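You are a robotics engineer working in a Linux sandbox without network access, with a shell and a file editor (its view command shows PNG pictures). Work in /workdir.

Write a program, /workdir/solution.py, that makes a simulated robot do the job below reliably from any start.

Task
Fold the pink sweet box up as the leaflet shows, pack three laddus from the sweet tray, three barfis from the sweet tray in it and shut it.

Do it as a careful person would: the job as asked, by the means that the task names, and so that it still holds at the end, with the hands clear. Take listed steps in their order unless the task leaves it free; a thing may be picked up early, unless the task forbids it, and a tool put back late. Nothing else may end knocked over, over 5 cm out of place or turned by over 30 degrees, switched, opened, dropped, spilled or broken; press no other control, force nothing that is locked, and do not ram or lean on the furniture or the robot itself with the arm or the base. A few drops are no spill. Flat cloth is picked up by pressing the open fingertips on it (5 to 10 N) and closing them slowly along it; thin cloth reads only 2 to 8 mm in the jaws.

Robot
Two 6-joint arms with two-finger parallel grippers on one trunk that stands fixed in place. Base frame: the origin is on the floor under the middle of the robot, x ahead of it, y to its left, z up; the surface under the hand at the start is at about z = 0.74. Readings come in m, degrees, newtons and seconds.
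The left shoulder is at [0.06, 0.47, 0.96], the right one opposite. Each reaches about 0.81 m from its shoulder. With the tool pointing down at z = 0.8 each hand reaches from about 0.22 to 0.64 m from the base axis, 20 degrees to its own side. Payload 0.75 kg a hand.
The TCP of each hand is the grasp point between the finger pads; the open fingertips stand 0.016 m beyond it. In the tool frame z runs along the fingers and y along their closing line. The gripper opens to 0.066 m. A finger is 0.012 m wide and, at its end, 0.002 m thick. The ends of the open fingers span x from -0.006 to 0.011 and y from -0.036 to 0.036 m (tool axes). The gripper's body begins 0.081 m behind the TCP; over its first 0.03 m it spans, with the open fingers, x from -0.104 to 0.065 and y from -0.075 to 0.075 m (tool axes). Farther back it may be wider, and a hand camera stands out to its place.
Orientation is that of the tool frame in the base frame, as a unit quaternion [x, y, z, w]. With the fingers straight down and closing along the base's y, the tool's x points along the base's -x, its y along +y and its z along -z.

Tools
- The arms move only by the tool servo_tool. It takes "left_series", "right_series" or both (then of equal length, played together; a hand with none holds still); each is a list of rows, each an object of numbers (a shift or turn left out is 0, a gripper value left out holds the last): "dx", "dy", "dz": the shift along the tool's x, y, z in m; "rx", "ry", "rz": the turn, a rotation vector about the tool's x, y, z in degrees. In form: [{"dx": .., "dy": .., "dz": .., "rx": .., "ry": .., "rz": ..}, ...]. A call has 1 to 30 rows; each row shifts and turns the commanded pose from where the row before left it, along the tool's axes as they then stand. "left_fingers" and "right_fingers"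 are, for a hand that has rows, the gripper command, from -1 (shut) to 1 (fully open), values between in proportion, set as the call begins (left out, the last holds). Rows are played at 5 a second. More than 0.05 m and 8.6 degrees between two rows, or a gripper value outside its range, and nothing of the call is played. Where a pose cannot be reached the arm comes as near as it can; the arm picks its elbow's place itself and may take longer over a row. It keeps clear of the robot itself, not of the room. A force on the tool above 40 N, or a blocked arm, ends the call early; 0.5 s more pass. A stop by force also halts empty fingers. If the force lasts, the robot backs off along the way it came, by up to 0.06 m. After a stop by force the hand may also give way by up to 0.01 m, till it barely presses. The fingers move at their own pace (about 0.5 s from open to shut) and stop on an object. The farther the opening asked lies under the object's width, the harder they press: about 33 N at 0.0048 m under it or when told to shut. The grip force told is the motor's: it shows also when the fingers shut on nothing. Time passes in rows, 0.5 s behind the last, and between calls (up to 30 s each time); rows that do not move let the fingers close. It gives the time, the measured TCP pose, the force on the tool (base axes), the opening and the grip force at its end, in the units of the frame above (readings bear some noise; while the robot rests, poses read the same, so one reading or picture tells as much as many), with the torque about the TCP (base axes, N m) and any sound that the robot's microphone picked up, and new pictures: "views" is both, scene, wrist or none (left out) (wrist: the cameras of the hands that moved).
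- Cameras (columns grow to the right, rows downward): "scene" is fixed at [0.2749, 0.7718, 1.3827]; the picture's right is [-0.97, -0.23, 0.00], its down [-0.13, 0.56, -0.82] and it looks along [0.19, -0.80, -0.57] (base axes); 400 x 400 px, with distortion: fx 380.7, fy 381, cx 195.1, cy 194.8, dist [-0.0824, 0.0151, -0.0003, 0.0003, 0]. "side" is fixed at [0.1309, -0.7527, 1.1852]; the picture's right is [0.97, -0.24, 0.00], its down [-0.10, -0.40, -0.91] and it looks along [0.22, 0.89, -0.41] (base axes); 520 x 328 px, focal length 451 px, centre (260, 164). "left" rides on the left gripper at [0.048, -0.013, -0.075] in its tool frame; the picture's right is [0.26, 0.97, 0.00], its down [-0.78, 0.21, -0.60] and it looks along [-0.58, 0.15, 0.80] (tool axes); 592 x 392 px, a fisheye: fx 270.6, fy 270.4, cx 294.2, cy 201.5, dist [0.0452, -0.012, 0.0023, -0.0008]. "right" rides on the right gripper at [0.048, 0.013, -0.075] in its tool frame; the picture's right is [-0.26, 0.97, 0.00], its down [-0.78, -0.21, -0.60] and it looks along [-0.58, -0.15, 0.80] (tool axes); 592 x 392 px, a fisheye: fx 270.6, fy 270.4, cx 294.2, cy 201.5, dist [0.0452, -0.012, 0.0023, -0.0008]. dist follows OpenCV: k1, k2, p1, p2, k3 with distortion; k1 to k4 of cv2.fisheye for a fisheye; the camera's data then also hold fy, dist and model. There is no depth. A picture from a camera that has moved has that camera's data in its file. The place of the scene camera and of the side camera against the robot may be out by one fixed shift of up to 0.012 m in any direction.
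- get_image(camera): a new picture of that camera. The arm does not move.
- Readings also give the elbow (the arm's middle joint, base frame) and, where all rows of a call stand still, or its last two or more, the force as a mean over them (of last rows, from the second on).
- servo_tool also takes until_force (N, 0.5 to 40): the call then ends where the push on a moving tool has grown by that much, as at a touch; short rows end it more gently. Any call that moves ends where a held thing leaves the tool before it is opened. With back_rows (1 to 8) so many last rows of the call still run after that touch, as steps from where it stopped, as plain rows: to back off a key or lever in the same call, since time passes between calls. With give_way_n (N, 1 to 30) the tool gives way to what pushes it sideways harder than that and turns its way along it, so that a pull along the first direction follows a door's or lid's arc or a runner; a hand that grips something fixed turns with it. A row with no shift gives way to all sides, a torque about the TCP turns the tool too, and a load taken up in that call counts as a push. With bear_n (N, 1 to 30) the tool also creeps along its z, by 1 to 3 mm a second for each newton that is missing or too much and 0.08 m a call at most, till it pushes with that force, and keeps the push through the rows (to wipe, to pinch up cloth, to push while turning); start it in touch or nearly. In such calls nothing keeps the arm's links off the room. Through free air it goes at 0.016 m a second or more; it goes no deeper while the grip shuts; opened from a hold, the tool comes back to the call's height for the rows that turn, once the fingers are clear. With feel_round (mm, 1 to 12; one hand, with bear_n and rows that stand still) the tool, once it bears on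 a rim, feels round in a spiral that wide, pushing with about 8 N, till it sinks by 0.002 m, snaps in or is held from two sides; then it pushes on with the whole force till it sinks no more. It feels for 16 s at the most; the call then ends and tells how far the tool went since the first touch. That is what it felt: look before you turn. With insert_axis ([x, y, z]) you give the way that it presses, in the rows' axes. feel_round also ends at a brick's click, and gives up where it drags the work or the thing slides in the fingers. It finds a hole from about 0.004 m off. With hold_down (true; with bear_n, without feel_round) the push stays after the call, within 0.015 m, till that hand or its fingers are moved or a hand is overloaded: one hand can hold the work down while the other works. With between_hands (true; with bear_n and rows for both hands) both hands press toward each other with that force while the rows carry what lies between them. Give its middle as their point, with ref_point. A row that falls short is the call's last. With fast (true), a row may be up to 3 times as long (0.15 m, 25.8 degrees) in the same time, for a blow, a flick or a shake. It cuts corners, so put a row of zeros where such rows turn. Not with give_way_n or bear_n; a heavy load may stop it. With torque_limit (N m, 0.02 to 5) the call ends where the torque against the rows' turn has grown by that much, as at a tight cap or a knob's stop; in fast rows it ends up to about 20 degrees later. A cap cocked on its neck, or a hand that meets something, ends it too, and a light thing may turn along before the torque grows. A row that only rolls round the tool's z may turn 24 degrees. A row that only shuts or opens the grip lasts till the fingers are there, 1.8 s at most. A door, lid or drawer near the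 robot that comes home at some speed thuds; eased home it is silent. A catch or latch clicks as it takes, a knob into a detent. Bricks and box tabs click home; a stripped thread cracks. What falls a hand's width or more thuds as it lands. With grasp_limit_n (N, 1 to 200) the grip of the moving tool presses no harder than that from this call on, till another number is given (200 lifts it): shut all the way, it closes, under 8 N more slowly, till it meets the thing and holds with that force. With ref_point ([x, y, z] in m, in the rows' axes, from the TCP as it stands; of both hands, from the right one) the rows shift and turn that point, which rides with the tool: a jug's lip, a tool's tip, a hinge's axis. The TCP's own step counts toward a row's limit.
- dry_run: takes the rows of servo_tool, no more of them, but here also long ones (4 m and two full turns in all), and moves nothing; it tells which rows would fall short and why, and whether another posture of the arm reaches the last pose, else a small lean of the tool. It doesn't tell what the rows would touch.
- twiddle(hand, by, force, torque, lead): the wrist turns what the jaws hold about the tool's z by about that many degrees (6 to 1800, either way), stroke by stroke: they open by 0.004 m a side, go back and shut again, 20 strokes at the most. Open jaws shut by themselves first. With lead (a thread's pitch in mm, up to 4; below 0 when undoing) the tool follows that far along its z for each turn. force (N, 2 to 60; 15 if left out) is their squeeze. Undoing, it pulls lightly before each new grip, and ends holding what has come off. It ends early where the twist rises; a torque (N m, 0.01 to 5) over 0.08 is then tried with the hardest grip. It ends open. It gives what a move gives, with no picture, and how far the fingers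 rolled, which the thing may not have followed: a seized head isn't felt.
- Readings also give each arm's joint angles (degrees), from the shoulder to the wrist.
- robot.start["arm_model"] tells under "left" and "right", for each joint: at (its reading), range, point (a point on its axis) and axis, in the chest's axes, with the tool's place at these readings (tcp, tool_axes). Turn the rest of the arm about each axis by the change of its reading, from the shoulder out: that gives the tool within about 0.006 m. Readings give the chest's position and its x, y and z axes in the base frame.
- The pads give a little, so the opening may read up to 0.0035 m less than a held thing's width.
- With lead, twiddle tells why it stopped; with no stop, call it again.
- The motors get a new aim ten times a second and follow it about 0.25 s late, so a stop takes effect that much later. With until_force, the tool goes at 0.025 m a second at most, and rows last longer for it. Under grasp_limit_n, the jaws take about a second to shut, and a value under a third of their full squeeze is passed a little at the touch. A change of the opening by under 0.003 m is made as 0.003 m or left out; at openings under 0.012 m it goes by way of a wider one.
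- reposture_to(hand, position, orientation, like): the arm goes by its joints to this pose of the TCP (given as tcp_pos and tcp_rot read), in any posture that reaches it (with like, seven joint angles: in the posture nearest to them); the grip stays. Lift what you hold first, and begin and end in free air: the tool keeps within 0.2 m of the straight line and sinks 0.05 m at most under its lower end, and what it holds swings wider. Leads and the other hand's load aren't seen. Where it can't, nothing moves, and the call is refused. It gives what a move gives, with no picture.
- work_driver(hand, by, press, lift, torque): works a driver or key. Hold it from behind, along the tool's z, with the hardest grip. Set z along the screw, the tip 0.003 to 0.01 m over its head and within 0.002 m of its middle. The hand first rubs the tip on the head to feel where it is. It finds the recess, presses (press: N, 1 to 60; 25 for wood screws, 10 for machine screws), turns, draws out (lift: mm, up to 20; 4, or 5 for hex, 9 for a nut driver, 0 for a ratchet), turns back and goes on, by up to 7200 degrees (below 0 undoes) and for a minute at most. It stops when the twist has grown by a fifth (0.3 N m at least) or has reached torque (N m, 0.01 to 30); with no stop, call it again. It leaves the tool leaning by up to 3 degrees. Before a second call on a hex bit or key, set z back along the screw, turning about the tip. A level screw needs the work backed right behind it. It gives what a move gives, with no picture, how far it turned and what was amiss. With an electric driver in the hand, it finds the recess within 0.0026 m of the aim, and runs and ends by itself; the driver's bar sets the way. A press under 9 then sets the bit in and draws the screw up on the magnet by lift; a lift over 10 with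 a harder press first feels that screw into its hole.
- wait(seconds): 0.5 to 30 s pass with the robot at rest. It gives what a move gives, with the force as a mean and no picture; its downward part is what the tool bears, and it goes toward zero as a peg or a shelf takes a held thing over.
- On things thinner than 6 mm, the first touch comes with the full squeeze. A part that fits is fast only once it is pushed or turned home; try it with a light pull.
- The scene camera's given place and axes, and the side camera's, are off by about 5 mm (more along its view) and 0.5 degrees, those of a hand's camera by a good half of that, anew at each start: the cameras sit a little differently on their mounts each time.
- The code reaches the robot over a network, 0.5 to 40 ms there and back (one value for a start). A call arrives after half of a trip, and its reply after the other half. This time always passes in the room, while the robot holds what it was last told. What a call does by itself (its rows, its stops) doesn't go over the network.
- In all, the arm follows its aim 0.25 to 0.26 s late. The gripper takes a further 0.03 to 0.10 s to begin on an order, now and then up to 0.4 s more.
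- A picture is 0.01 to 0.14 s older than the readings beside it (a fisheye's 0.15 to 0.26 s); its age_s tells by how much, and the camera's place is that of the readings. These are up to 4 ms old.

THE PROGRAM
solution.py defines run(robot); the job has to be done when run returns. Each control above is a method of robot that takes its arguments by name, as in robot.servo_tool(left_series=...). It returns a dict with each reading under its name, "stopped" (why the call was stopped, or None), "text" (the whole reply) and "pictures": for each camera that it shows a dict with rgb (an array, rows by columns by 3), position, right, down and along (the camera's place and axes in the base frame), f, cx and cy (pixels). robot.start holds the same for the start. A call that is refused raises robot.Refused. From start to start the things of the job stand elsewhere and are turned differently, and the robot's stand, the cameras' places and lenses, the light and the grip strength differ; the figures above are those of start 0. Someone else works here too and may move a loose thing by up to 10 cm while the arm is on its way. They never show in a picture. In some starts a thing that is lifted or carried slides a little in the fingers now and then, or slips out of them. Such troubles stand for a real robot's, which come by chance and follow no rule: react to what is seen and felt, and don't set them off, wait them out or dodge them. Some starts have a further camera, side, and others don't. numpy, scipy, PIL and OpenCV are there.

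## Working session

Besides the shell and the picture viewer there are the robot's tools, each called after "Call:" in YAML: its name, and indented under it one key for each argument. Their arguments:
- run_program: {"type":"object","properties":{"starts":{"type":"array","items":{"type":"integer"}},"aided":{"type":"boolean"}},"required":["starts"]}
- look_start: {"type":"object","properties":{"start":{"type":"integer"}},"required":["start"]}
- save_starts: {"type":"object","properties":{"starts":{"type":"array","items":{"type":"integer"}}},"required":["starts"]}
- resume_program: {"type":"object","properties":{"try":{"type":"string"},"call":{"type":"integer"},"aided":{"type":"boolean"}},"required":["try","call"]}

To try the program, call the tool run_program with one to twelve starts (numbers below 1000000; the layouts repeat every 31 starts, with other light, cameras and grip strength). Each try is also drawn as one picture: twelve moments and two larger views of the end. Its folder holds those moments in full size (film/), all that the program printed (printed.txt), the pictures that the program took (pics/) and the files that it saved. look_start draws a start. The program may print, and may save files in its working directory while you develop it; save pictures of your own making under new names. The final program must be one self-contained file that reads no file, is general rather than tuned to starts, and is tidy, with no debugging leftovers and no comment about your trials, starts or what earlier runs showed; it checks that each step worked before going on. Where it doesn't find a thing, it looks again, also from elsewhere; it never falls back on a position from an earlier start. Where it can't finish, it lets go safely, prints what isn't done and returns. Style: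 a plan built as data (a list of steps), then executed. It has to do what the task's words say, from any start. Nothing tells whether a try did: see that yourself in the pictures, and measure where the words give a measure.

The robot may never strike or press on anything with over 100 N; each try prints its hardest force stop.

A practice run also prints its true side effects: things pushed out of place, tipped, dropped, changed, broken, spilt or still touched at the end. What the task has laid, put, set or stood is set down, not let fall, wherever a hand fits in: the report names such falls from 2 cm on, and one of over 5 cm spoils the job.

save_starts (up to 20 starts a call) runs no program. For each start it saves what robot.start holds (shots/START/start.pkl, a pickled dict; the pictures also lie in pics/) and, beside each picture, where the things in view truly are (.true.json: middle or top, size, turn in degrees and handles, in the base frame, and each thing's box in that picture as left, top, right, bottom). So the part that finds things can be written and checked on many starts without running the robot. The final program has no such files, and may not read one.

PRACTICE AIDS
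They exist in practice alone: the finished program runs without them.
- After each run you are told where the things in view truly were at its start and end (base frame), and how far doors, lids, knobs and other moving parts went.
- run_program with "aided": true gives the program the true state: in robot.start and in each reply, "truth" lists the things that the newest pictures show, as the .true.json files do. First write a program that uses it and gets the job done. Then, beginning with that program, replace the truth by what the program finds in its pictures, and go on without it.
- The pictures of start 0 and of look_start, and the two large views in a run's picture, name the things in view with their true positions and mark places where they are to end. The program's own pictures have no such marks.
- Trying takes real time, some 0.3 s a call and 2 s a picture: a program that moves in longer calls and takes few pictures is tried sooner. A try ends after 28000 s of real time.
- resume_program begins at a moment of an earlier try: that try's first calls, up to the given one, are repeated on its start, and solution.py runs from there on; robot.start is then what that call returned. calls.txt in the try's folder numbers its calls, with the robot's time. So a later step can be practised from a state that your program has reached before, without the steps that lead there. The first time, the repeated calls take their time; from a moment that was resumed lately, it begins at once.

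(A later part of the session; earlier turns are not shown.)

```bash
cd /workdir && cat src/h_folding.py
```

```text
# --------------------------------------------------------------------------------------- folding

ROLL_X, PINCH_LEAN = 15, 3
LOCKED_FRONT = {'front': 89.5, 'top': 88, 'inner': 92, 'left side': 89, 'right side': 89,
                'left front ear': 89.5, 'right front ear': 89.5}
SHUT_LID = {'back': 88, 'lid': 93, 'tuck': 87, 'left back ear': 88, 'right back ear': 88}


def on_blank(panel_frame, x, y, off=0):
    return put(panel_frame, mm(x, y, off))


def pin(job, hand, place, attitude):
    """Holds the box down with the shut fingers on its base."""
    axes = leaning(*attitude)
    hand.point = low_corner(axes)
    hover(job, hand, hand.at(axes, mm(*place, 73)), 0)
    hand.through([hand.at(axes, mm(*place, 3.3))])
    hand.stay(3, push=-UP * 18)


def lift_edge(job, hand, name, axes, edge, outward):
    """A fingertip slides over the table to a flat panel's edge and takes it up by friction."""
    force, top, start = 11, 41, edge + outward * 0.006
    hand.through([hand.at(axes, start + UP * 0.012)], 0.02, free=True)
    hand.move([hand.at(axes, start + mm(0, 0, height)) for height in (6, 3, 1.5, 0.5, 0.5)],
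              push=np.outer((0, 0, 0, -2, -4), UP))
    floor = edge + UP * (put(hand.pose(), hand.point)[2] - 0.0007)
    slide = np.array([(6, 2, 0, 0), (6, 1, 0, 2), (6, 0, 0, 6), (4.5, 0, 2, 6), (3, 0, 4.5, 6),
                      (1.5, 0, 6.5, 6), (0, 0, 9, 6), (0, 0, 11, 6), (0, 0, force + 2, 6)])
    hand.move([hand.at(axes, floor + (outward * out + UP * up) * MM) for out, up in slide[:, :2]],
              push=-slide[:, 2:] @ [outward, UP])
    centre, axis = BOX.crease(name, FLAT)
    touch, angles = put(hand.pose(), hand.point), np.r_[0, 2, np.arange(4.5, top, 3)]
    hand.move([hand.at(rotation(axis * 0.6 * angle) @ axes, put(about(centre, axis, angle), touch))
               for angle in angles],
              push=[rotation(axis * angle) @ (UP * 2 * ramp(angle, 0, 10) - outward * force)
                    for angle in angles])
    held = length(hand.miss()) < 0.008
    hand.through([hand.at(axes, put(hand.goal(), hand.point) + outward * 0.012)], push=NO_PUSH)
    return held


def fold_side(job, side, pin_place, pin_attitude):
    """Lifts a side by its edge, then gets a finger behind it and bends it well past upright."""
    hand, helper, name = job.hands[side], job.hands[OTHER[side]], f'{side} side'
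    outward, opening, depth, top = X * hand.sign, 0.04, 0.010, 136
    axes, edge = leaning(-90, 9 * hand.sign), mm(136.5 * hand.sign, 0, 0)
    centre, axis = BOX.crease(name, FLAT)

    def behind(angle, radius=0.045):
        return centre + rotation(axis * angle) @ (outward * radius - UP * CARD / 2)

    def under(angle):
        return np.maximum(behind(angle) - UP * depth, [-1, -1, 0])

    pin(job, helper, pin_place, pin_attitude)
    hand.point = low_corner(axes, np.sign(axes[:, 1] @ outward), opening)
    hover(job, hand, hand.at(axes, edge + outward * 0.007 + UP * 0.06), opening)
    rest = max(job.angles[name], 14)
    lifts = (lift_edge(job, hand, name, axes, edge, outward) for _ in range(3))
    if job.angles[name] < 9 and not any(lifts):
        raise Trouble(f'the {name} slips off the fingertip')
    hand.through([hand.at(axes, under(rest) + outward * 0.008)], 0.005)
    hand.through([hand.at(axes, under(rest))], 0.004)
    angles = np.arange(rest, 90, 6)
    hand.move([hand.at(axes, under(angle)) for angle in angles],
              push=[rotation(axis * angle) @ (UP * 3 - outward * 4 * cos(angle)) for angle in angles])
    axes = leaning(-90, 25 * hand.sign)
    hand.through([hand.at(axes, behind(angle, 0.035)) for angle in np.linspace(90, top, 9)],
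                 push=rotation(axis * top) @ UP * 4)
    job.wait(12)
    hand.through([hand.at(axes, behind(angle, 0.038)) for angle in np.arange(top - 10, 64, -12)],
                 push=NO_PUSH)
    job.angles[name] = 83
    hand.rise(0.05)
    helper.rise(0.08)


def touching(panel, panel_frame, pose, surface, off):
    """This pose, shifted along the panel's normal till the surface is `off` from its outer face."""
    points = put(inverse(panel_frame) @ pose, surface)
    depth = max(points[panel.outside(points) < 0, 2], default=0)
    return shifted(pose, -panel_frame[:3, 2] * (CARD / 2 + depth + off))


def fold_ear(job, side, end, pin_place, pin_attitude, first_lean, last_lean, most_spin, radius):
    """The flat inside of a finger, turning with the ear, bends it well past square."""
    hand, helper = job.hands[side], job.hands[OTHER[side]]
    name, wall, toward = f'{side} {end} ear', f'{side} side', 1 if end == 'back' else -1
    opening, top, standing = 0.045, 148, job.angles[wall]
    finger = np.sign(leaning(-90)[0, 1] * hand.sign)

    def pose(angle, off=0.0):
        lean = np.add(first_lean, np.subtract(last_lean, first_lean) * ramp(angle, 40, 110))
        axes = leaning(-90 + hand.sign * toward * np.clip(angle, 0, most_spin), *lean)
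        wall_angle = np.interp(angle, [0, 50, 90, 150], [standing, min(standing, 84), min(standing, 82), 74])
        ear = job.panel(name, **{wall: wall_angle, name: angle})
        place = on_blank(ear, hand.sign * (99.5 + 8 * ramp(angle, 40, 90)), toward * (65.7 + radius))
        return touching(BOX.panels[name], ear, hand.at(axes, place), finger_surface(finger, opening), off)

    pin(job, helper, pin_place, pin_attitude)
    hand.point = tip(finger, opening)
    start, along = min(job.angles[name], 0), job.panel(wall)[:3, 0] * hand.sign
    hover(job, hand, shifted(pose(start, 0.010), along * 0.06), opening)
    hand.through([pose(start, 0.008)])
    for angles in (np.linspace(start, 30, 3), (45, 60, 75, 90), np.linspace(105, top, 4)):
        hand.through([pose(angle) for angle in angles])
    job.wait(8)
    hand.through([pose(angle, 0.003) for angle in np.arange(top - 15, 69, -15)], 0.012)
    job.angles.update({name: 84, wall: 73})
    hand.rise(0.055)
    helper.rise(0.08)


def square_side(job, side):
    wall = f'{side} side'
    take_wall(job, job.left, wall, wall_pose(wall, -90))
    job.angles[wall] = 84
    job.left.let_go(0.025, 0.06)


def tip_over(job, hand, name, top):
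    """Tips the held box over a crease, so that the table bends the panel beyond it."""
    centre, axis = BOX.crease(name, job.angles)
    held, angles = hand.goal(), np.linspace(0, top, top // 8 + 5)
    hand.point = put(inverse(held), centre + axis * (axis @ (held[:3, 3] - centre)))
    path = [about(centre, axis, -angle) @ held for angle in angles]
    pushes = [-UP * 6 * ramp(angle, 0, 8) for angle in angles]
    hand.move(path[:7], push=pushes[:7])
    if hand.miss()[2] < 0.012:
        hand.move(path[7:], push=pushes[7:])
        job.wait(8)
    else:
        path = path[:7]
    hand.move(path[::-1], push=NO_PUSH)
    hand.point = tip()


def crease_front(job):
    """Creases the front wall far enough for a finger to get under it."""
    hand, ear = job.right, job.panel('right front ear')
    across = ear[:3, 2]
    down = unit(across * across[2] - UP)
    hand.point = tip()
    pose = hand.at(np.c_[np.cross(across, down), across, down], on_blank(ear, 112, -92))
    hover(job, hand, shifted(pose, -down * 0.06), 0.035)
    hand.through([pose], 0.012)
    hand.grip(0.001, 0.006)
    tip_over(job, hand, 'front', 32)
    job.angles['front'] = 15
    hand.let_go(0.025, 0.06)


def on_inner(job, front, top, inner, radius):
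    """A place on the face of the inner wall that the fingers push on."""
    return on_blank(job.panel('inner', front=front, top=top, inner=inner), ROLL_X, -120.8 - radius, -1.4)


def raise_flat_front(job, hand, finger):
    """The inner finger gets behind the end of the strip and pushes it up over the ears."""
    opening, start = WIDE_OPEN, np.array([job.angles[name] for name in ('front', 'top', 'inner')])
    if start[1:].sum() < 30:
        start = np.array([min(start[0], 12), 0, 0])

    def pose(front, top, inner, back=0.0):
        total, depth = front + top + inner, 0.015
        axes = leaning(180, 0, np.interp(total, [12, 45, 130, 168], [0, -12, -14, -28]))
        if total < 104:
            point = tip(finger, opening) + Y * finger * finger_thickness(depth) - UP * depth
            return at(axes, on_inner(job, front, top, inner, 44) - Y * back, point)
        place = on_inner(job, front, top, inner, np.interp(total, [104, 150], [29, 31]))
        place = place - mm(0, sin(total), cos(total)) * 1.5 - Y * back
        return at(axes, place, tip(finger, opening + 0.003))

    hand.point = tip(finger, opening)
    hover(job, hand, shifted(pose(*start, 0.014), UP * 0.10), opening)
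    hand.through([shifted(pose(*start, 0.013), UP * 0.03)], 0.02, free=True)
    hand.through([pose(*start, 0.012)])
    hand.through([pose(*start, -0.002)], 0.004, push=Y * 4)
    states = np.linspace(start, np.maximum(start, (92, 42, 14)), 13)
    hand.through([pose(*state) for state in states], 0.008, push=Y * 3)
    hand.through([pose(91, 58, 19)], 0.008, push=Y * 3 - UP * 2)


def raise_curled_front(job, hand, finger):
    """The outer finger pushes up a front wall that has sprung back from an earlier roll."""
    def pose(front, off=0.0):
        wall = job.panel('front', front=front)
        return hand.at(leaning(180, 0, -45), on_blank(wall, ROLL_X, -104, -1.4 - off))

    hand.point, rest = tip(-finger, WIDE_OPEN), job.angles['front']
    hover(job, hand, pose(rest, 8) @ frame(origin=-UP * 0.06), WIDE_OPEN)
    hand.through([pose(rest, 8)], free=True)
    hand.through([pose(front) for front in np.linspace(rest, 90, 5)], 0.008, push=Y * 6)
    hand.through([pose(90)], opening=0.052)


def follow_box(job, hand, hold):
    """Takes the box's place from a hand that holds it in this pose."""
    job.box = level(job.box @ hand.pose() @ inverse(hold))


def roll_front(job):
    """Raises the front wall, rolls the inner wall over the ears and keeps both pinched.

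    The left hand holds the left side upright meanwhile, as a stop for the wall. The right hand's
    outer finger keeps the wall against that stop, while its inner one bends the inner wall down.
    """
    hand, finger = job.right, np.sign(leaning(180)[1, 1])
    hold = at(leaning(-90, 3, 32), mm(-91, 25, WALL_GRIP_HEIGHT), tip())
    take_wall(job, job.left, 'left side', hold)
    job.angles['left side'] = 90
    job.left.stay(3, push=-UP * 19)
    held, curled = job.box @ job.left.pose(), job.angles['top'] + job.angles['inner'] > 80
    (raise_curled_front if curled else raise_flat_front)(job, hand, finger)
    follow_box(job, job.left, job.local(held))
    for total, slack in ((168, 0.01), (168, 0), (188, 0), (205, 0), (220, 0), (235, 0), (247, 0)):
        top = np.interp(total, [168, 180, 225], [58, 70, 90])
        lean = np.interp(total, [168, 200, 262], [-28, -15, -PINCH_LEAN])
        place = on_inner(job, 90, top, total - 90 - top, np.interp(total, [180, 240], [31, 33]))
        opening = (place[1] + 0.0704) / cos(lean) + slack
        hand.point = tip(finger, opening)
        push = Y * np.interp(total, [205, 235], [5, 1]) - UP * np.interp(total, [168, 190, 235], [2, 7, 10])
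        hand.through([hand.at(leaning(180, 0, lean), place + Y * 0.002)], 0.006,
                     opening=opening, push=push)
    hand.point = tip()
    pinch = hand.at(leaning(180, 0, -PINCH_LEAN), mm(ROLL_X, FRONT_WALL_MIDDLE, 20))
    hand.move([pinch] * 5, opening=0, push=-UP * 10)
    if hand.reading('opening') > 0.012:
        hand.move([hand.pose()] * 4, push=UP * 4)
        hand.move([pinch] * 3, push=-UP * 10)
    hand.check_hold(0.005, 0.012)
    job.angles.update(LOCKED_FRONT, top=70, inner=110)
    job.left.let_go(0.025, 0.06)


def lock_front(job):
    """The left hand presses the tabs home, while the right one, which guides them, eases its grip."""
    left, right, axes = job.left, job.right, leaning(-90, -16, 8)
    left.point, clicks = tip(), job.sounds.count('click')
    hover(job, left, left.at(axes, mm(-74, -63.5, 90)), 0)
    left.through([left.at(axes, mm(-74, -63.5, 56))], free=True)
    for press in (26, 29, 31):
        right.stay(3, opening=0, grasp_limit_n=10)
        left.move([left.at(axes, mm(-74, -63.5, 47))] * 8, push=-UP * press)
        for grip, opening in ((4, 0), (1, 0), (FULL_GRIP, 0.03)):
            if job.sounds.count('click') == clicks:
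                right.stay(3, opening=opening, grasp_limit_n=grip)
        if job.sounds.count('click') > clicks:
            break
        left.stay(4, push=-UP * 8)
        right.grip(0.005, 0.012)
    right.stay(3, opening=0.05, grasp_limit_n=FULL_GRIP)
    right.let_go(0.05, 0.07)
    job.wait(3)
    job.angles.update(top=88, inner=92)
    left.rise(0.05)


def fold_front(job, site):
    """Rolls the front wall, takes the box by it to where both hands have room, and locks it."""
    hand = job.right
    roll_front(job)
    x, y, z = put(hand.pose(), hand.point) / MM
    job.box = job.box @ frame(origin=mm(0, y - FRONT_WALL_MIDDLE, 0))
    route = [job.local(place) for place in line(job.box, site, 0.008, 2.5)]
    parts, friction = ramp(np.linspace(0, 1, len(route)), 0.4, 1), 2.5 * unit(route[-1][:3, 3])
    hand.move([place @ hand.at(leaning(180, 22 * part, PINCH_LEAN * (part - 1)), mm(x, FRONT_WALL_MIDDLE, z))
               for place, part in zip(route, parts)], push=[friction - UP * 6] * len(route))
    hand.stay(1, push=-UP * 6)
    job.box = site
    follow_box(job, hand, hand.goal())
    lock_front(job)


def front_is_locked(job):
    """Whether the tabs have clicked and the wall stands, which then fixes all angles round it."""
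    locked = 'click' in job.sounds and job.angles['front'] > 68
    if locked:
        job.angles.update(LOCKED_FRONT)
    return locked


def firm_ear(job, side):
    """The shut fingers bend a back ear once more, so that it springs back no farther than square."""
    hand, name, top = job.left, f'{side} back ear', 156
    surface = np.r_[finger_surface(-1, 0), finger_surface(1, 0)]

    def pose(angle, off=0.0):
        ear = job.panel(name, **{name: angle})
        place = on_blank(ear, 120 * SIGN[side], 93)
        return touching(BOX.panels[name], ear, hand.at(leaning(180, -8, 32), place), surface, off)

    hand.point = tip()
    start = min(job.angles[name] - 10, 52)
    hover(job, hand, shifted(pose(start, 0.006), UP * 0.045), 0)
    hand.through([pose(start, 0.006)], free=True)
    hand.through([pose(angle) for angle in np.linspace(start + 10, top, 10)])
    job.wait(6)
    hand.through([pose(angle, 0.003) for angle in np.linspace(top, 85, 5)[1:]])
    job.angles[name] = 90
    hand.rise(0.045)


def fold_back(job):
    """Tips the box on its back wall, once no ear stands over that."""
    take_wall(job, job.right, 'front', wall_pose('front', 180))
    for side in SIGN:
        firm_ear(job, side)
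    job.right.let_go(0.03, 0.06)
    park(job, job.right)
    take_wall(job, job.left, 'front', wall_pose('front', 180))
    tip_over(job, job.left, 'back', 94)
    job.angles['back'] = 43
    job.left.let_go(0.035, 0.06)


def in_plane(panel_frame, direction, flip):
    """Axes of a hand that pinches this panel, its fingers along that direction of the blank."""
    along, across = panel_frame[:3, :3] @ [cos(direction), sin(direction), 0], panel_frame[:3, 2] * flip
    return np.c_[np.cross(across, along), across, along]


def clasp(job, hand, name, place, direction, flip, opening, back, look=False):
    """Pinches a raised panel from its edge."""
    panel = job.panel(name)
    hand.point = tip()
    pose = hand.at(in_plane(panel, direction, flip), on_blank(panel, *place))
    if look:
        hover(job, hand, pose @ frame(origin=-UP * back), opening)
    else:
        hand.swing(pose @ frame(origin=-UP * back), opening=opening)
    hand.through([pose], 0.012, free=True)
    hand.grip(0.001, 0.008)


def lid_hold(job, hand):
    return inverse(job.panel('lid')) @ hand.pose()


def follow_lid(job, hand, hold):
    """Takes the lid's place from the hand that holds it."""
    hand.check_hold(0.001)
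    job.box = job.box @ hand.pose() @ inverse(hold) @ inverse(job.panel('lid'))


def raise_lid(job):
    """Creases the lid, which then stands about upright; the left hand keeps hold of it."""
    hand = job.left
    clasp(job, hand, 'lid', (-68, 196), -33, 1, 0.05, 0.06, look=True)
    hold, start, top = lid_hold(job, hand), (job.angles['back'], job.angles['lid']), (78, 64)

    def path(first, last, count):
        return [job.panel('lid', back=back, lid=lid) @ hold for back, lid in np.linspace(first, last, count)]

    hand.through(path(start, top, 14), push=-UP * 3)
    job.wait(8)
    hand.through(path(top, (50, 34), 8), push=NO_PUSH)
    job.angles.update(back=42, lid=42)
    follow_lid(job, hand, hold)
    return hold


def bend_flap(job, hand, name, place, direction, flip):
    """Pinches a flap of the held lid and turns it square; it springs back about half way."""
    top, start = 95, job.angles[name]
    clasp(job, hand, name, place, direction, flip, 0.035, 0.05)
    (centre, axis), held = BOX.crease(name, job.angles), hand.goal()
    hand.move([about(centre, axis, angle - start) @ held for angle in np.linspace(start, top, 21)[1:]])
    job.wait(5)
    job.angles[name] = 55
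    hand.move([about(centre, axis, angle - start) @ held for angle in np.linspace(top, 55, 7)[1:]])
    hand.let_go(0.025, 0.05)


def flatten_wing(job, hand):
    """With one finger behind the lid, the other folds the bent wing flat on it; the hand keeps hold."""
    name, lid, radius, opening = f'{hand.name} wing', job.panel('lid'), 0.027, 0.05
    finger, inside, outward = hand.sign, lid[:3, 2], lid[:3, 0] * hand.sign
    axes = in_plane(lid, 90 + 105 * hand.sign, finger)
    crease = on_blank(lid, 86.8 * hand.sign, 180)

    def pose(angle, opening, off=0.0):
        along = outward * cos(angle) + inside * sin(angle)
        behind = outward * sin(angle) - inside * cos(angle)
        place = crease + along * radius + behind * (CARD / 2 + off) + outward * 0.0013
        return at(axes, place, tip(finger, opening))

    start = job.angles[name] - 15
    hand.point = tip(finger, opening)
    hand.swing(pose(start, opening, 0.004) @ frame(origin=-UP * 0.04), opening=opening)
    hand.through([pose(start, opening, 0.006)], 0.012, free=True)
    hand.through([pose(angle, opening) for angle in np.linspace(start, 100, 6)], push=-outward * 5)
    for angle in (120, 140):
        opening = radius * sin(angle) + 0.006
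        hand.point = tip(finger, opening)
        hand.through([pose(angle, opening)], 0.004, opening=opening, push=-outward * 5 * sin(angle))
    hand.point = tip()
    hand.through([hand.at(axes, crease - outward * 0.019 + inside * CARD / 2)] * 4, 0.004,
                 opening=0, push=NO_PUSH)
    job.angles[name] = 172
    job.play({each: Move([each.pose()] * 2, None, NO_PUSH) for each in job.hands.values()})


def fold_flaps(job):
    """The hands take turns at holding the lid, while the other one folds its flaps."""
    left, right = job.left, job.right
    hold = raise_lid(job)
    for name, place, direction, flip in (('tuck', (48, 258), 202, -1), ('right wing', (104, 192), 236, 1)):
        if job.angles[name] < 35:
            bend_flap(job, right, name, place, direction, flip)
            follow_lid(job, left, hold)
    flatten_wing(job, right)
    follow_lid(job, left, hold)
    hold = lid_hold(job, right)
    left.let_go(0.04, 0.06)
    follow_lid(job, right, hold)
    if job.angles['left wing'] < 35:
        bend_flap(job, left, 'left wing', (-104, 192), -60, -1)
        follow_lid(job, right, hold)
    flatten_wing(job, left)
    right.let_go(0.06, 0.07)
    job.wait(4)
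    left.let_go(0.06, 0.07)
    job.angles.update({'left wing': 100, 'right wing': 100})


def stop_front(job, hand):
    """Sets both fingertips against the front wall."""
    axes = leaning(90, 0, -30)
    hand.point = tip() + X * 0.005
    hover(job, hand, hand.at(axes, mm(0, -90, 70)), 0.06)
    hand.through([hand.at(axes, mm(0, -80, 22)), hand.at(axes, mm(0, -71, 22))], free=True)


def shut_lid(job):
    """The left hand lays the lid down, one finger behind the back wall; the right one guides the tuck in."""
    left, right, opening = job.left, job.right, 0.064
    finger = -np.sign(leaning(180)[1, 1])

    def on_lid(back, lid, off=0.0):
        place = on_blank(job.panel('lid', back=back, lid=lid), 0, 169, -2.4 - off)
        lean = np.degrees(np.arccos(np.clip((0.0704 - place[1]) / opening, -1, 1)))
        return left.at(leaning(180, 0, min(lean, 50)), place)

    def on_tuck(lid, tuck, off=0.0):
        flap = job.panel('tuck', back=88, lid=lid, tuck=tuck)
        return right.at(leaning(90, 0, -33), on_blank(flap, 0, 264, -1.4 - off))

    stop_front(job, right)
    left.point = tip(finger, opening)
    start, tuck, tucked = (job.angles['back'], job.angles['lid']), job.angles['tuck'], 110
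    hover(job, left, shifted(on_lid(*start, 30), UP * 0.04), opening)
    left.through([on_lid(*start, 8)], free=True)
    for states in (np.linspace(start, (70, 46), 5), np.linspace((75, 46), (88, 62), 6)):
        inward = job.panel('lid', back=states[-1][0], lid=states[-1][1])[:3, 2]
        left.through([on_lid(*state) for state in states], push=inward * 4)
    job.angles.update(back=88, lid=62)
    right.through([shifted(right.goal(), -Y * 0.03), shifted(on_tuck(62, tuck - 10, 10), -Y * 0.03),
                   on_tuck(62, tuck - 10, 6)], 0.012, opening=0.05, free=True)
    job.play({right: Move(right.straight([on_tuck(62, angle) for angle in np.linspace(tuck, tucked, 7)]),
                          None, Y * 4),
              left: Move([left.goal()] * 6, None, -Y * 4 - UP)})
    for angles in ((66, 70, 74), (77.5, 81)):
        job.play({right: Move([on_tuck(angle, tucked) for angle in angles]),
                  left: Move([on_lid(88, angle) for angle in angles], None, -Y * 4 - UP * 3)})
    job.play({right: Move(right.straight([shifted(right.goal(), mm(0, -25, 10))]), None, NO_PUSH),
              left: Move([left.goal()] * 3, None, -UP * 5)})
    left.move([on_lid(90, angle) for angle in (83, 86, 88, 90, 90)], push=-UP * 14)
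    job.wait(5)
    job.angles.update(SHUT_LID)
    left.rise(0.06)
    right.rise(0.04)
```

```bash
cd /workdir && cat src/g_shifting.py src/i_packing.py
```

```text
# -------------------------------------------------------------------------- bringing the box about

WORK_RIGHT_EDGE = -0.085
WALL_GRIP_HEIGHT = 22
FRONT_WALL_MIDDLE = -65.6


def kept_clear(job, pose):
    """This pose of the box, shifted so that it keeps off the leaflet and the tray."""
    x, y, _ = BOX.points(pose, job.angles).T
    return shifted(pose, (min(LEAFLET_FOOT - x.max(), 0), max(WORK_RIGHT_EDGE - y.min(), 0), 0))


def blank_spot(place):
    """The spot nearest to this place where a fingertip stands well on the flat blank."""
    spots = grid((-0.125, 0.125), (-0.15, 0.27), (0, 0), step=0.005)[::2]
    spots = spots[np.any([panel.outside(spots) < -0.009 for panel in BOX.panels.values()], axis=0)]
    return spots[length(spots - place).argmin()] + UP * 0.0033


def pressing_pose(job, hand, place, motions):
    """A pose that presses on the blank near this place and can follow its motions; else None."""
    spot, halfway = blank_spot(place), job.box @ motions[len(motions) // 2]
    inward = unit(put(inverse(halfway), SHOULDER[hand.name])[:2] - spot[:2])
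    for lean, spin in product((12, 22, 3, 32), (0, 30, -30)):
        axes = leaning(np.degrees(np.arctan2(inward[1], inward[0])) + spin, *inward * lean)
        pose = at(axes, spot, low_corner(axes))
        if room(hand.name, [job.box @ motion @ pose for motion in (np.eye(4), *motions[::3], motions[-1])]) > 0:
            return pose
    return None


def two_presses(job, motions):
    """Poses in which both hands press on the blank, well apart; None if there are none."""
    halfway = job.box @ motions[len(motions) // 2]
    toward = unit((put(inverse(halfway), SHOULDER['right']) - BLANK_MIDDLE) * [1, 1, 0])
    for spread, turn in product((0.125, 0.105, 0.15), (0, 25, -25)):
        arm = rotation(UP * turn) @ toward * spread
        poses = {hand: pressing_pose(job, hand, BLANK_MIDDLE + arm * hand.sign, motions)
                 for hand in job.hands.values()}
        if all(pose is not None for pose in poses.values()) and all(
                arms_apart(*(job.box @ motion @ pose for pose in poses.values())) > 0.03
                for motion in (np.eye(4), motions[-1])):
            return poses
    return None


def plan_stroke(job, site):
    """Motions of the flat blank toward its site, and the poses of the hands that press on it."""
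    def motions_with(turn):
        goal = at(rotation(UP * (yaw_of(job.box) + turn)), put(site, BLANK_MIDDLE), BLANK_MIDDLE)
        return line(np.eye(4), job.local(kept_clear(job, goal)), 0.006, 1.5, BLANK_MIDDLE)

    turn = wrap(yaw_of(site) - yaw_of(job.box))
    for most in (48, 30, 15):
        motions = motions_with(turn / (abs(turn) // most + 1))
        poses = two_presses(job, motions)
        if poses is not None:
            return motions, poses
    motions = motions_with(0)
    pose = pressing_pose(job, job.left, BLANK_MIDDLE, motions)
    if pose is None:
        raise Trouble('the blank is out of reach')
    return motions, {job.left: pose}


def slide_blank(job, site):
    """Fingertips press on the flat blank and take it along."""
    press = 12
    motions, poses = plan_stroke(job, site)
    for hand, pose in poses.items():
        hand.point = low_corner(pose[:3, :3])
        hover(job, hand, shifted(pose, UP * 0.07), 0)
        hand.through([pose])
        hand.stay(3, push=-UP * press)
    moves = {}
    for hand in poses:
        path = [motion @ hand.goal() for motion in motions]
        ahead = np.diff([put(pose, hand.point) for pose in (hand.goal(), *path)], axis=0)
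        moves[hand] = Move(path, None, press * (0.35 * ahead / (length(ahead)[:, None] + 1e-4) - UP))
    job.play(moves)
    job.box = job.box @ motions[-1]
    job.play({hand: Move([hand.goal()] * 2, None, NO_PUSH) for hand in poses})
    job.play({hand: Move(hand.straight([shifted(hand.goal(), UP * 0.07)], 0.02)) for hand in poses})


def wall_pose(wall, spin, tilt=0):
    if wall == 'front':
        return at(leaning(spin, tilt, 0), mm(0, FRONT_WALL_MIDDLE, WALL_GRIP_HEIGHT), tip())
    return at(leaning(spin, 0, tilt), mm(92 * SIGN[wall.split()[0]], 0, WALL_GRIP_HEIGHT), tip())


def take_wall(job, hand, wall, pose):
    """Pinches a standing wall from above; a side that leans out is drawn upright."""
    hand.point = tip()
    outward = X * np.sign(pose[0, 3]) * 0.035 * cos(job.angles[wall]) * (wall != 'front')
    hover(job, hand, shifted(pose, outward + UP * 0.063), 0.038)
    hand.through([shifted(pose, outward), pose], free=wall == 'front')
    hand.grip(0.001, 0.014)


def reachable_part(arm, poses):
    """How many of these poses the arm can go through, one after the other."""
    return next((index for index in range(len(poses))
                 if room(arm, poses[max(index - 1, 0):index + 1]) < 0), len(poses))


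def shift_box(job, site):
    """Takes the box by a wall as far toward its site as one grip allows."""
    route = [kept_clear(job, pose) for pose in line(job.box, site, 0.008, 2.5)]
    route = [job.box, *line(job.box, route[0], 0.008, 2.5), *route[1:]]
    if job.angles['inner'] > 70:
        grips = product(job.hands.values(), ['front'], (0, 15, -15), (180, 0))
    else:
        walls = [wall for wall in ('right side', 'left side') if job.angles[wall] > 55]
        grips = product(job.hands.values(), walls, (0, 15, -15), (-90, 90))
    options = [(hand, wall, wall_pose(wall, spin, tilt)) for hand, wall, tilt, spin in grips]
    parts = [reachable_part(hand.name, [place @ pose for place in route]) for hand, _, pose in options]
    if max(parts, default=0) < min(len(route), 5):
        raise Trouble('the box is out of reach')
    hand, wall, pose = options[np.argmax(parts)]
    take_wall(job, hand, wall, pose)
    route, held = route[1:max(parts)], hand.goal()
    hand.move([job.local(place) @ held for place in route])
    job.box = route[-1]
    hand.let_go(0.03, 0.06)


def bring(job, site):
    """Moves the box to this site, unless its lid lies over the walls."""
    for _ in range(8):
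        if is_near(job.box, site, 0.012, 5) or job.angles['back'] + job.angles['lid'] > 125:
            return
        if max(job.angles.values()) > 55:
            shift_box(job, site)
        else:
            slide_blank(job, site)
        inspect(job)
    raise Trouble('the box does not get to its place')
# ----------------------------------------------------------------------- the tray and the sweets

TRAY_LEFT_LIMIT = -0.10
TRAY_POSTS = ((0.33, -0.15, 1.05), (0.28, -0.02, 1.08), (0.42, -0.24, 1.05))
RIM_SPOTS = [(x, y) for x in (-82, 82) for y in (-37, 37)] + [(0, -122), (0, 122)]
SLOTS = {'laddu': [mm(x, 30) for x in (-49, 49, 0)], 'barfi': [mm(x, -14) for x in (-49, 49, 0)]}
SWEET_WIDTH, SWEET_LEAN, SWEET_GRIP, TRAVEL_HEIGHT = 0.036, 18, 3, 0.057


def tray_views(job):
    for eye in TRAY_POSTS:
        target = np.array([0.42, -0.14, TABLE]) if job.tray is None else job.tray[:3, 3]
        approach(job, job.right, job.local(aimed(eye, target, 0)), WIDE_OPEN)
        yield job.right.view()


def find_tray(job):
    for view in tray_views(job):
        pose = fit_tray(view, job.tray)
        if pose is not None:
            job.tray = pose
            return
    raise Trouble('the tray is not to be seen')


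def turned_like(pose, other):
    """The tray's pose, told with the one of its two ends ahead that is nearer to the other pose's."""
    return on_table(*pose[:2, 3], yaw_of(other) + wrap(yaw_of(pose) - yaw_of(other), 180))


def tray_route(job, goal):
    return [job.tray, *line(job.tray, turned_like(goal, job.tray), 0.008, 2.5)]


def shift_tray(job, goal):
    """Pinches the tray's rim and slides it to the goal."""
    hand, route = job.right, tray_route(job, goal)
    grips = [at(leaning(flip + (90 if x else 0)), mm(x, y, 7.5), tip())
             for (x, y), flip in product(RIM_SPOTS, (0, 180))]
    grip = max(grips, key=lambda pose: room(hand.name, [place @ pose for place in (*route[::3], route[-1])]))
    hand.point = tip()
    hand.swing(job.local(shifted(job.tray @ grip, UP * 0.07)), opening=0.034, look=True)
    fit = fit_edges([hand.view()], TRAY, job.tray, {}, {}, (16, 10, 6, 4))
    if not (is_good(fit) and is_near(fit.pose, job.tray, 0.012, 6)):
        raise Trouble('the tray is not where it was')
    job.tray = fit.pose
    if job.tray_home is None:
        job.tray_home = job.tray
    hand.through([job.local(job.tray @ grip)], free=True)
    hand.grip(0.001, 0.008)
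    route = tray_route(job, goal)
    hand.move([job.local(place @ grip) for place in route[1:]])
    job.tray = route[-1]
    hand.let_go(0.025, 0.07)


def tray_is_aside(job):
    find_tray(job)
    return TRAY.points(job.tray, {})[:, 1].max() < TRAY_LEFT_LIMIT + 0.008


def put_tray_aside(job):
    find_tray(job)
    if TRAY.points(job.tray, {})[:, 1].max() > TRAY_LEFT_LIMIT:
        x, y = job.tray[:2, 3]
        shift_tray(job, on_table(np.clip(x, 0.415, 0.44), min(y, TRAY_LEFT_LIMIT - 0.098), 90))


def tray_is_home(job):
    if job.tray_home is None:
        return True
    find_tray(job)
    return is_near(job.tray, turned_like(job.tray_home, job.tray), 0.02, 10)


def put_tray_back(job):
    """Pushes the box off the tray's place, if it stands on it, and slides the tray there."""
    if tray_is_home(job):
        return
    inspect(job)
    x, y, _ = np.concatenate([TRAY.points(job.local(pose), {}) for pose in tray_route(job, job.tray_home)]).T
    overlap = y[np.abs(x) < 0.11].max(initial=-1) + 0.085
    if overlap > 0 and job.angles['inner'] > 70:
        stop_front(job, job.right)
        job.right.through([shifted(job.right.goal(), Y * overlap)], 0.006)
        job.box = job.box @ frame(origin=Y * overlap)
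        job.right.through([shifted(job.right.goal(), mm(0, -20, 60))])
        inspect(job)
    shift_tray(job, job.tray_home)


def is_in_box(job, sweet):
    return (np.abs(job.local(sweet.pose)[:2, 3]) < INSIDE + 0.008).all()


def count_packed(job, kind):
    """Looks into the box and counts the sweets of this kind."""
    hand = job.right
    hand.point = tip()
    hover(job, hand, hand.at(leaning(90, 0, -SWEET_LEAN), mm(0, -25, 135)), WIDE_OPEN)
    view = hand.view()
    sweets = [sweet for each in KINDS for sweet in find_sweets(view, each) if is_in_box(job, sweet)]
    job.packed = [(sweet.kind, job.local(sweet.pose)[:2, 3]) for sweet in sweets]
    return sum(sweet.kind == kind for sweet in sweets)


def free_slot(job, kind):
    taken = np.array([place for _, place in job.packed] + [(1, 1)])
    spare = list(grid((-0.05, 0.05), (-0.02, 0.034), step=0.006))
    return max(SLOTS[kind] + SLOTS['barfi'] + SLOTS['laddu'] + spare,
               key=lambda slot: min(length(taken - slot).min(), 0.039))


def grasp_on(sweet, spin):
    """The hand's pose on a sweet, in the sweet's frame; the hand leans back from its own x."""
    kind, axes = KINDS[sweet.kind], rotation(UP * (spin - 90)) @ leaning(90, 0, -SWEET_LEAN)
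    return at(axes, UP * kind.height / 2 + axes[:, 2] * (kind.height / 2 - kind.grip) / cos(SWEET_LEAN), tip())


def choose_spin(job, sweet, others):
    """The way to take a sweet that the arm reaches, with room for the fingers and little turning."""
    obstacles = np.concatenate([BOX.points(job.box, job.angles)]
                               + [put(other.pose, KINDS[other.kind].hull) for other in others])

    def merit(spin):
        pose = sweet.pose @ grasp_on(sweet, spin)
        fingers = put(pose, np.r_[finger_surface(-1, 0.056), finger_surface(1, 0.056), HAND_BODY])
        clearance = cKDTree(obstacles).query(fingers)[0].min() / MM - 8
        turn = wrap(yaw_of(sweet.pose) + spin - yaw_of(job.box) - 90)
        return min(room('right', [pose]), clearance, 3) - abs(turn) / 90

    return max(range(0, 360, 90 if sweet.kind == 'barfi' else 15), key=merit)


def grip_gently(hand):
    """Closes the fingers on a sweet; they rise while they drag on the tray. Returns by how much."""
    for lift in np.arange(0, 0.007, 0.002):
        hand.stay(6, opening=0, grasp_limit_n=SWEET_GRIP)
        if hand.reading('opening') < SWEET_WIDTH + 0.002:
            hand.check_hold(SWEET_WIDTH / 2)
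            return lift
        hand.rise(0.002)
    raise Trouble('the fingers do not close on the sweet')


def take_sweet(job, kind):
    """Takes a sweet that is not yet packed; returns the hand's pose on it, its x along the sweet's Y."""
    hand = job.right
    for view in tray_views(job):
        sweets = [sweet for each in KINDS for sweet in find_sweets(view, each) if not is_in_box(job, sweet)]
        wanted = [sweet for sweet in sweets if sweet.kind == kind]
        if wanted:
            break
    else:
        raise Trouble(f'no {kind} is to be seen')
    sweet = min(wanted, key=lambda one: length(gap(one.pose, job.box)[:2]))
    grasp = grasp_on(sweet, choose_spin(job, sweet, [other for other in sweets if other is not sweet]))
    hand.point = tip()
    hand.swing(job.local(shifted(sweet.pose @ grasp, UP * 0.06)), opening=0.056, look=True)
    seen, share = fit_sweet(hand.view(), kind, sweet.pose[:3, 3])
    step = gap(sweet.pose, seen.pose)
    if share < 0.5 or length(step[:2]) > 0.015:
        raise Trouble(f'the {kind} is not where it was')
    turn = wrap(step[5], 90) if kind == 'barfi' else 0
    pose = job.local(shifted(sweet.pose @ frame(rotation(UP * turn)), step[:3]) @ grasp)
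    hand.through([shifted(pose, UP * 0.04), pose], 0.012, free=True)
    return shifted(grasp_on(sweet, 90), UP * grip_gently(hand))


def set_down(hand, pose, width):
    above = pose.copy()
    above[2, 3] = hand.goal()[2, 3]
    hand.through([above, pose], holding=True)
    hand.stay(3, opening=width + 0.009)
    hand.rise(0.07)


def pack(job, kind):
    """Carries a sweet into the box; if anything is amiss on the way, it goes back to the tray."""
    hand = job.right
    grasp = take_sweet(job, kind)
    width, source = hand.reading('opening'), job.box @ hand.goal()
    place = shifted(grasp, np.r_[free_slot(job, kind), CARD])
    try:
        hand.through([shifted(hand.goal(), UP * (TRAVEL_HEIGHT - TRAY_FLOOR)),
                      shifted(place, UP * (TRAVEL_HEIGHT - CARD))],
                     0.018, free=True, holding=True, look=True)
        hand.check_hold(0.7 * width)
        sight_box(job, hand)
        set_down(hand, place, width)
    except Trouble:
        if abs(hand.reading('opening') - width) < 0.006:
            hand.move([hand.pose()])
            hand.rise(job.local(source)[2, 3] + TRAVEL_HEIGHT - TRAY_FLOOR - hand.pose()[2, 3])
            set_down(hand, job.local(source), width)
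        raise
```

```bash
cd /workdir && cat ed.py && awk 'length > 100 {print FILENAME":"FNR": "length}' src/*.py | wc -l; awk 'length > 110 {print FILENAME":"FNR": "length}' src/*.py; python -c "import black" ; python -c "import pyflakes"; python -c "import pycodestyle"; cat src/c_shapes.py
```

```text
import glob
def sub(f,*pairs):
    f=glob.glob('/workdir/src/'+f+'*')[0]; s=open(f).read()
    for a,b in zip(pairs[::2],pairs[1::2]):
        assert s.count(a)==1,(f,a,s.count(a)); s=s.replace(a,b)
    open(f,'w').write(s)
def redef(f,name,new):
    """replaces a top-level def"""
    import re
    f=glob.glob('/workdir/src/'+f+'*')[0]; s=open(f).read()
    m=re.search(r'^def %s\(.*?(?=^\S|\Z)'%name,s,re.S|re.M); assert m,name
    body=m.group(0); tail=body[len(body.rstrip('\n')):]
    open(f,'w').write(s[:m.start()]+new.strip('\n')+(tail if new.strip() else '')+s[m.end():])
45
src/g_shifting.py:28: 112
src/i_packing.py:117: 111
# ------------------------------------------------------------------------------------ the things

class Panel:
    """A convex sheet that turns about a crease of its parent; given as it lies in the blank."""

    def __init__(self, parent, pivot, axis, corners):
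        corners = np.array(corners, np.float32)
        if cv2.contourArea(corners, oriented=True) < 0:
            corners = corners[::-1]
        self.parent, self.pivot, self.axis = parent, mm(*pivot, 0), np.r_[axis, 0.0]
        self.corners = np.c_[corners * MM, np.zeros(len(corners))]
        self.sides = np.roll(self.corners, -1, axis=0) - self.corners
        self.normals = np.cross(unit(self.sides), UP)
        self.rim = self.rim_points(0.02)[0]

    def rim_points(self, step, phase=0.0):
        """Points round the rim and the side that each lies on."""
        counts = np.maximum(length(self.sides) // step, 1).astype(int)
        side = np.repeat(np.arange(len(counts)), counts)
        part = np.concatenate([(np.arange(count) + phase) / count for count in counts])
        return self.corners[side] + part[:, None] * self.sides[side], side

    def outside(self, points):
        """How far these points lie outside the rim (below 0: inside)."""
        return (points @ self.normals.T - (self.corners * self.normals).sum(1)).max(-1)


class Shape:
    """Hinged panels of one colour, the first of which lies level at `height` over the table."""

    def __init__(self, colour, height, thickness, panels):
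        self.colour, self.height, self.thickness, self.panels = colour, height, thickness, panels
        rows = []
        for index, panel in enumerate(panels.values()):
            points, side = panel.rim_points(0.005, 0.5)
            rows.append((np.full(len(side), index), points, panel.normals[side]))
        self.edge_panel, self.edge_points, self.edge_normals = map(np.concatenate, zip(*rows))

    def frames(self, angles):
        frames = {}
        for name, panel in self.panels.items():
            if panel.parent is None:
                frames[name] = frame(origin=UP * self.height)
            else:
                frames[name] = frames[panel.parent] @ about(panel.pivot, panel.axis, angles[name])
        return frames

    def rims(self, angles):
        frames = self.frames(angles)
        return [put(frames[name], panel.rim) for name, panel in self.panels.items()]

    def points(self, pose, angles):
        return put(pose, np.concatenate(self.rims(angles)))

    def crease(self, name, angles):
        """A point on a panel's crease and the axis about which the panel folds."""
        panel = self.panels[name]
        parent = self.frames(angles)[panel.parent]
        return put(parent, panel.pivot), parent[:3, :3] @ panel.axis

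    def distances(self, angles, points):
        """How far each point is from the nearest panel."""
        frames, distances = self.frames(angles), []
        for name, panel in self.panels.items():
            local = put(inverse(frames[name]), points)
            distances.append(np.hypot(np.maximum(panel.outside(local), 0), local[..., 2]))
        return np.min(distances, axis=0)

    def depths(self, frames, eye, targets, margin):
        """How far behind each target its line of sight meets each panel (inf: not at all)."""
        depths = []
        for name, panel in self.panels.items():
            into = inverse(frames[name])
            start = put(into, eye)
            rays = put(into, targets) - start
            part = -start[2] / (rays[:, 2] + 1e-12)
            met = (part > 0) & (panel.outside(start + part[:, None] * rays) < margin)
            depths.append(np.where(met, (part - 1) * length(rays), np.inf))
        return np.array(depths)


CARD = 0.0028
SIGN = {'left': -1, 'right': 1}
OTHER = {'left': 'right', 'right': 'left'}


def box_panels():
    def strip(half_width, start, end):
        return [(-half_width, start), (half_width, start), (half_width, end), (-half_width, end)]

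    panels = {
        'base': Panel(None, (0, 0), (1, 0), strip(91.5, -69, 69)),
        'front': Panel('base', (0, -69), (-1, 0), strip(91.5, -114, -69)),
        'top': Panel('front', (0, -114), (-1, 0), strip(88, -120.8, -114)),
        'inner': Panel('top', (0, -120.8), (-1, 0), strip(88, -165, -120.8)),
        'back': Panel('base', (0, 69), (1, 0), strip(91.5, 69, 114)),
        'lid': Panel('back', (0, 114), (1, 0), strip(86.8, 114, 242)),
        'tuck': Panel('lid', (0, 242), (1, 0), [(-82, 242), (82, 242), (72, 281), (-72, 281)]),
    }
    wall = [(91.5, -65.7), (136.5, -65.7), (136.5, 65.7), (91.5, 65.7)]
    front_ear = [(94.5, -65.7), (94.5, -126), (126, -126), (135, -109), (135, -65.7)]
    back_ear = [(94.5, 65.7), (94.5, 117), (126, 117), (135, 99), (135, 65.7)]
    wing = [(86.8, 119), (104, 127), (117, 143), (125, 162), (125, 222), (86.8, 238)]
    for side, sign in SIGN.items():
        mirror = np.array([sign, 1])
        panels[f'{side} side'] = Panel('base', (sign * 91.5, 0), (0, -sign), wall * mirror)
        panels[f'{side} front ear'] = Panel(f'{side} side', (0, -65.7), (-1, 0), front_ear * mirror)
        panels[f'{side} back ear'] = Panel(f'{side} side', (0, 65.7), (1, 0), back_ear * mirror)
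        panels[f'{side} wing'] = Panel('lid', (sign * 86.8, 0), (0, -sign), wing * mirror)
    return panels


def rounded_rectangle(half_width, half_length, radius):
    return [((half_width - radius) * np.sign(cos(middle)) + radius * cos(angle),
             (half_length - radius) * np.sign(sin(middle)) + radius * sin(angle))
            for middle in (45, 135, 225, 315) for angle in np.linspace(middle - 45, middle + 45, 4)]


BOX = Shape('card', CARD / 2, CARD, box_panels())
FLAT = {name: 0.0 for name in BOX.panels}
BLANK_MIDDLE = mm(0, 58, 0)
INSIDE = mm(80, 54)

TRAY = Shape('tray', 0.013, 0.002,
             {'rim': Panel(None, (0, 0), (1, 0), rounded_rectangle(85, 125, 18))})
TRAY_FLOOR = 0.004

# A sweet: its height, how high the fingertips take it, and points whose hull is its outline.
Kind = namedtuple('Kind', 'height grip hull')
KINDS = {
    'laddu': Kind(0.033, 0.0095, unit(grid((-1, 1), (-1, 1), (-1, 1), step=0.45)) * mm(17.5, 17.5, 16.5)
                  + mm(0, 0, 16.5)),
    'barfi': Kind(0.020, 0.0055, grid((-0.018, 0.018), (-0.018, 0.018), (0, 0.02), step=1)),
}
Sweet = namedtuple('Sweet', 'kind pose')Traceback (most recent call last):
  File "<string>", line 1, in <module>
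    import black
ModuleNotFoundError: No module named 'black'
Traceback (most recent call last):
  File "<string>", line 1, in <module>
    import pyflakes
ModuleNotFoundError: No module named 'pyflakes'
Traceback (most recent call last):
  File "<string>", line 1, in <module>
    import pycodestyle
ModuleNotFoundError: No module named 'pycodestyle'
```

```bash
cd /workdir && cp -r src exp/src_075 && awk 'length > 100 {print substr(FILENAME,5,1)":"FNR": "$0}' src/*.py
```

```text
c:131:     'laddu': Kind(0.033, 0.0095, unit(grid((-1, 1), (-1, 1), (-1, 1), step=0.45)) * mm(17.5, 17.5, 16.5)
d:110:         normal *= np.sign((normal * (self.pixels(points + across * MM, camera) - pixel)).sum(1))[:, None]
d:117:         """For each edge point: how far off the picture's edge is, how clear, and if it is in sight."""
d:123:             return sample(image, edges.pixel[:, None] + edges.normal[:, None] * (offsets + shift)[:, None])
d:125:         before, change, after = (length(profile(self.logs, shift + 1) - profile(self.logs, shift - 1))
d:163:     results = [climb(score, (*put(guess, middle)[:2], yaw_of(guess)), (stride, stride, 400 * stride), 4)
d:188:         total += view.cover_shape(shape.colour, pose, shape.rims(angles)) + 30 * (clear - 0.45)[sight].sum()
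d:194:     """Lays the shape's edges on those in the pictures; the spreads tell how far each part may give."""
d:217:         all_edges = [view.edges(shape, moved, turned, camera) for view, camera in zip(views, cameras)]
d:219:             [view.match(shape.colour, edges, reach) for view, edges in zip(views, all_edges)], axis=1)
d:240:     """The box near `pose`. Each doubt gives (least, most) for creases that open and shut together."""
d:269:     """The tray near `guess`, or round the sweets on it, or wherever it is; None if it is not seen."""
d:291:     value, best = max((climb(score, (*place[:2], yaw), (0.006, 0.006, turn_step), 5) for yaw in turns),
f:28:     """The pose of a hand whose camera is at `eye` and sees the target, its fingers toward `heading`."""
f:66:             fit = max([fit, *(fit_box(views, pose, job.angles, doubts) for pose in poses)], key=merit)
f:116:     """Pictures of the blank from several postures, each with the camera's pose in the box's frame."""
f:125:                 sightings.append(Sighting(hand.name, hand.joints() - hand.offsets, hand.told_mount(),
f:133:     """Joint offsets and camera mounts that fit all sightings, the box's last pose, and the misfit."""
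g:28:         if room(hand.name, [job.box @ motion @ pose for motion in (np.eye(4), *motions[::3], motions[-1])]) > 0:
g:80:         moves[hand] = Move(path, None, press * (0.35 * ahead / (length(ahead)[:, None] + 1e-4) - UP))
g:118:     parts = [reachable_part(hand.name, [place @ pose for place in route]) for hand, _, pose in options]
h:68:               push=[rotation(axis * angle) @ (UP * 3 - outward * 4 * cos(angle)) for angle in angles])
h:97:         wall_angle = np.interp(angle, [0, 50, 90, 150], [standing, min(standing, 84), min(standing, 82), 74])
h:99:         place = on_blank(ear, hand.sign * (99.5 + 8 * ramp(angle, 40, 90)), toward * (65.7 + radius))
h:100:         return touching(BOX.panels[name], ear, hand.at(axes, place), finger_surface(finger, opening), off)
h:157:     return on_blank(job.panel('inner', front=front, top=top, inner=inner), ROLL_X, -120.8 - radius, -1.4)
h:224:         push = Y * np.interp(total, [205, 235], [5, 1]) - UP * np.interp(total, [168, 190, 235], [2, 7, 10])
h:239:     """The left hand presses the tabs home, while the right one, which guides them, eases its grip."""
h:269:     hand.move([place @ hand.at(leaning(180, 22 * part, PINCH_LEAN * (part - 1)), mm(x, FRONT_WALL_MIDDLE, z))
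h:286:     """The shut fingers bend a back ear once more, so that it springs back no farther than square."""
h:321:     along, across = panel_frame[:3, :3] @ [cos(direction), sin(direction), 0], panel_frame[:3, 2] * flip
h:355:         return [job.panel('lid', back=back, lid=lid) @ hold for back, lid in np.linspace(first, last, count)]
h:370:     hand.move([about(centre, axis, angle - start) @ held for angle in np.linspace(start, top, 21)[1:]])
h:378:     """With one finger behind the lid, the other folds the bent wing flat on it; the hand keeps hold."""
h:410:     for name, place, direction, flip in (('tuck', (48, 258), 202, -1), ('right wing', (104, 192), 236, 1)):
h:438:     """The left hand lays the lid down, one finger behind the back wall; the right one guides the tuck in."""
h:462:     job.play({right: Move(right.straight([on_tuck(62, angle) for angle in np.linspace(tuck, tucked, 7)]),
i:27:     """The tray's pose, told with the one of its two ends ahead that is nearer to the other pose's."""
i:40:     grip = max(grips, key=lambda pose: room(hand.name, [place @ pose for place in (*route[::3], route[-1])]))
i:81:     x, y, _ = np.concatenate([TRAY.points(job.local(pose), {}) for pose in tray_route(job, job.tray_home)]).T
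i:117:     return at(axes, UP * kind.height / 2 + axes[:, 2] * (kind.height / 2 - kind.grip) / cos(SWEET_LEAN), tip())
i:121:     """The way to take a sweet that the arm reaches, with room for the fingers and little turning."""
i:147:     """Takes a sweet that is not yet packed; returns the hand's pose on it, its x along the sweet's Y."""
i:150:         sweets = [sweet for each in KINDS for sweet in find_sweets(view, each) if not is_in_box(job, sweet)]
i:157:     grasp = grasp_on(sweet, choose_spin(job, sweet, [other for other in sweets if other is not sweet]))
```

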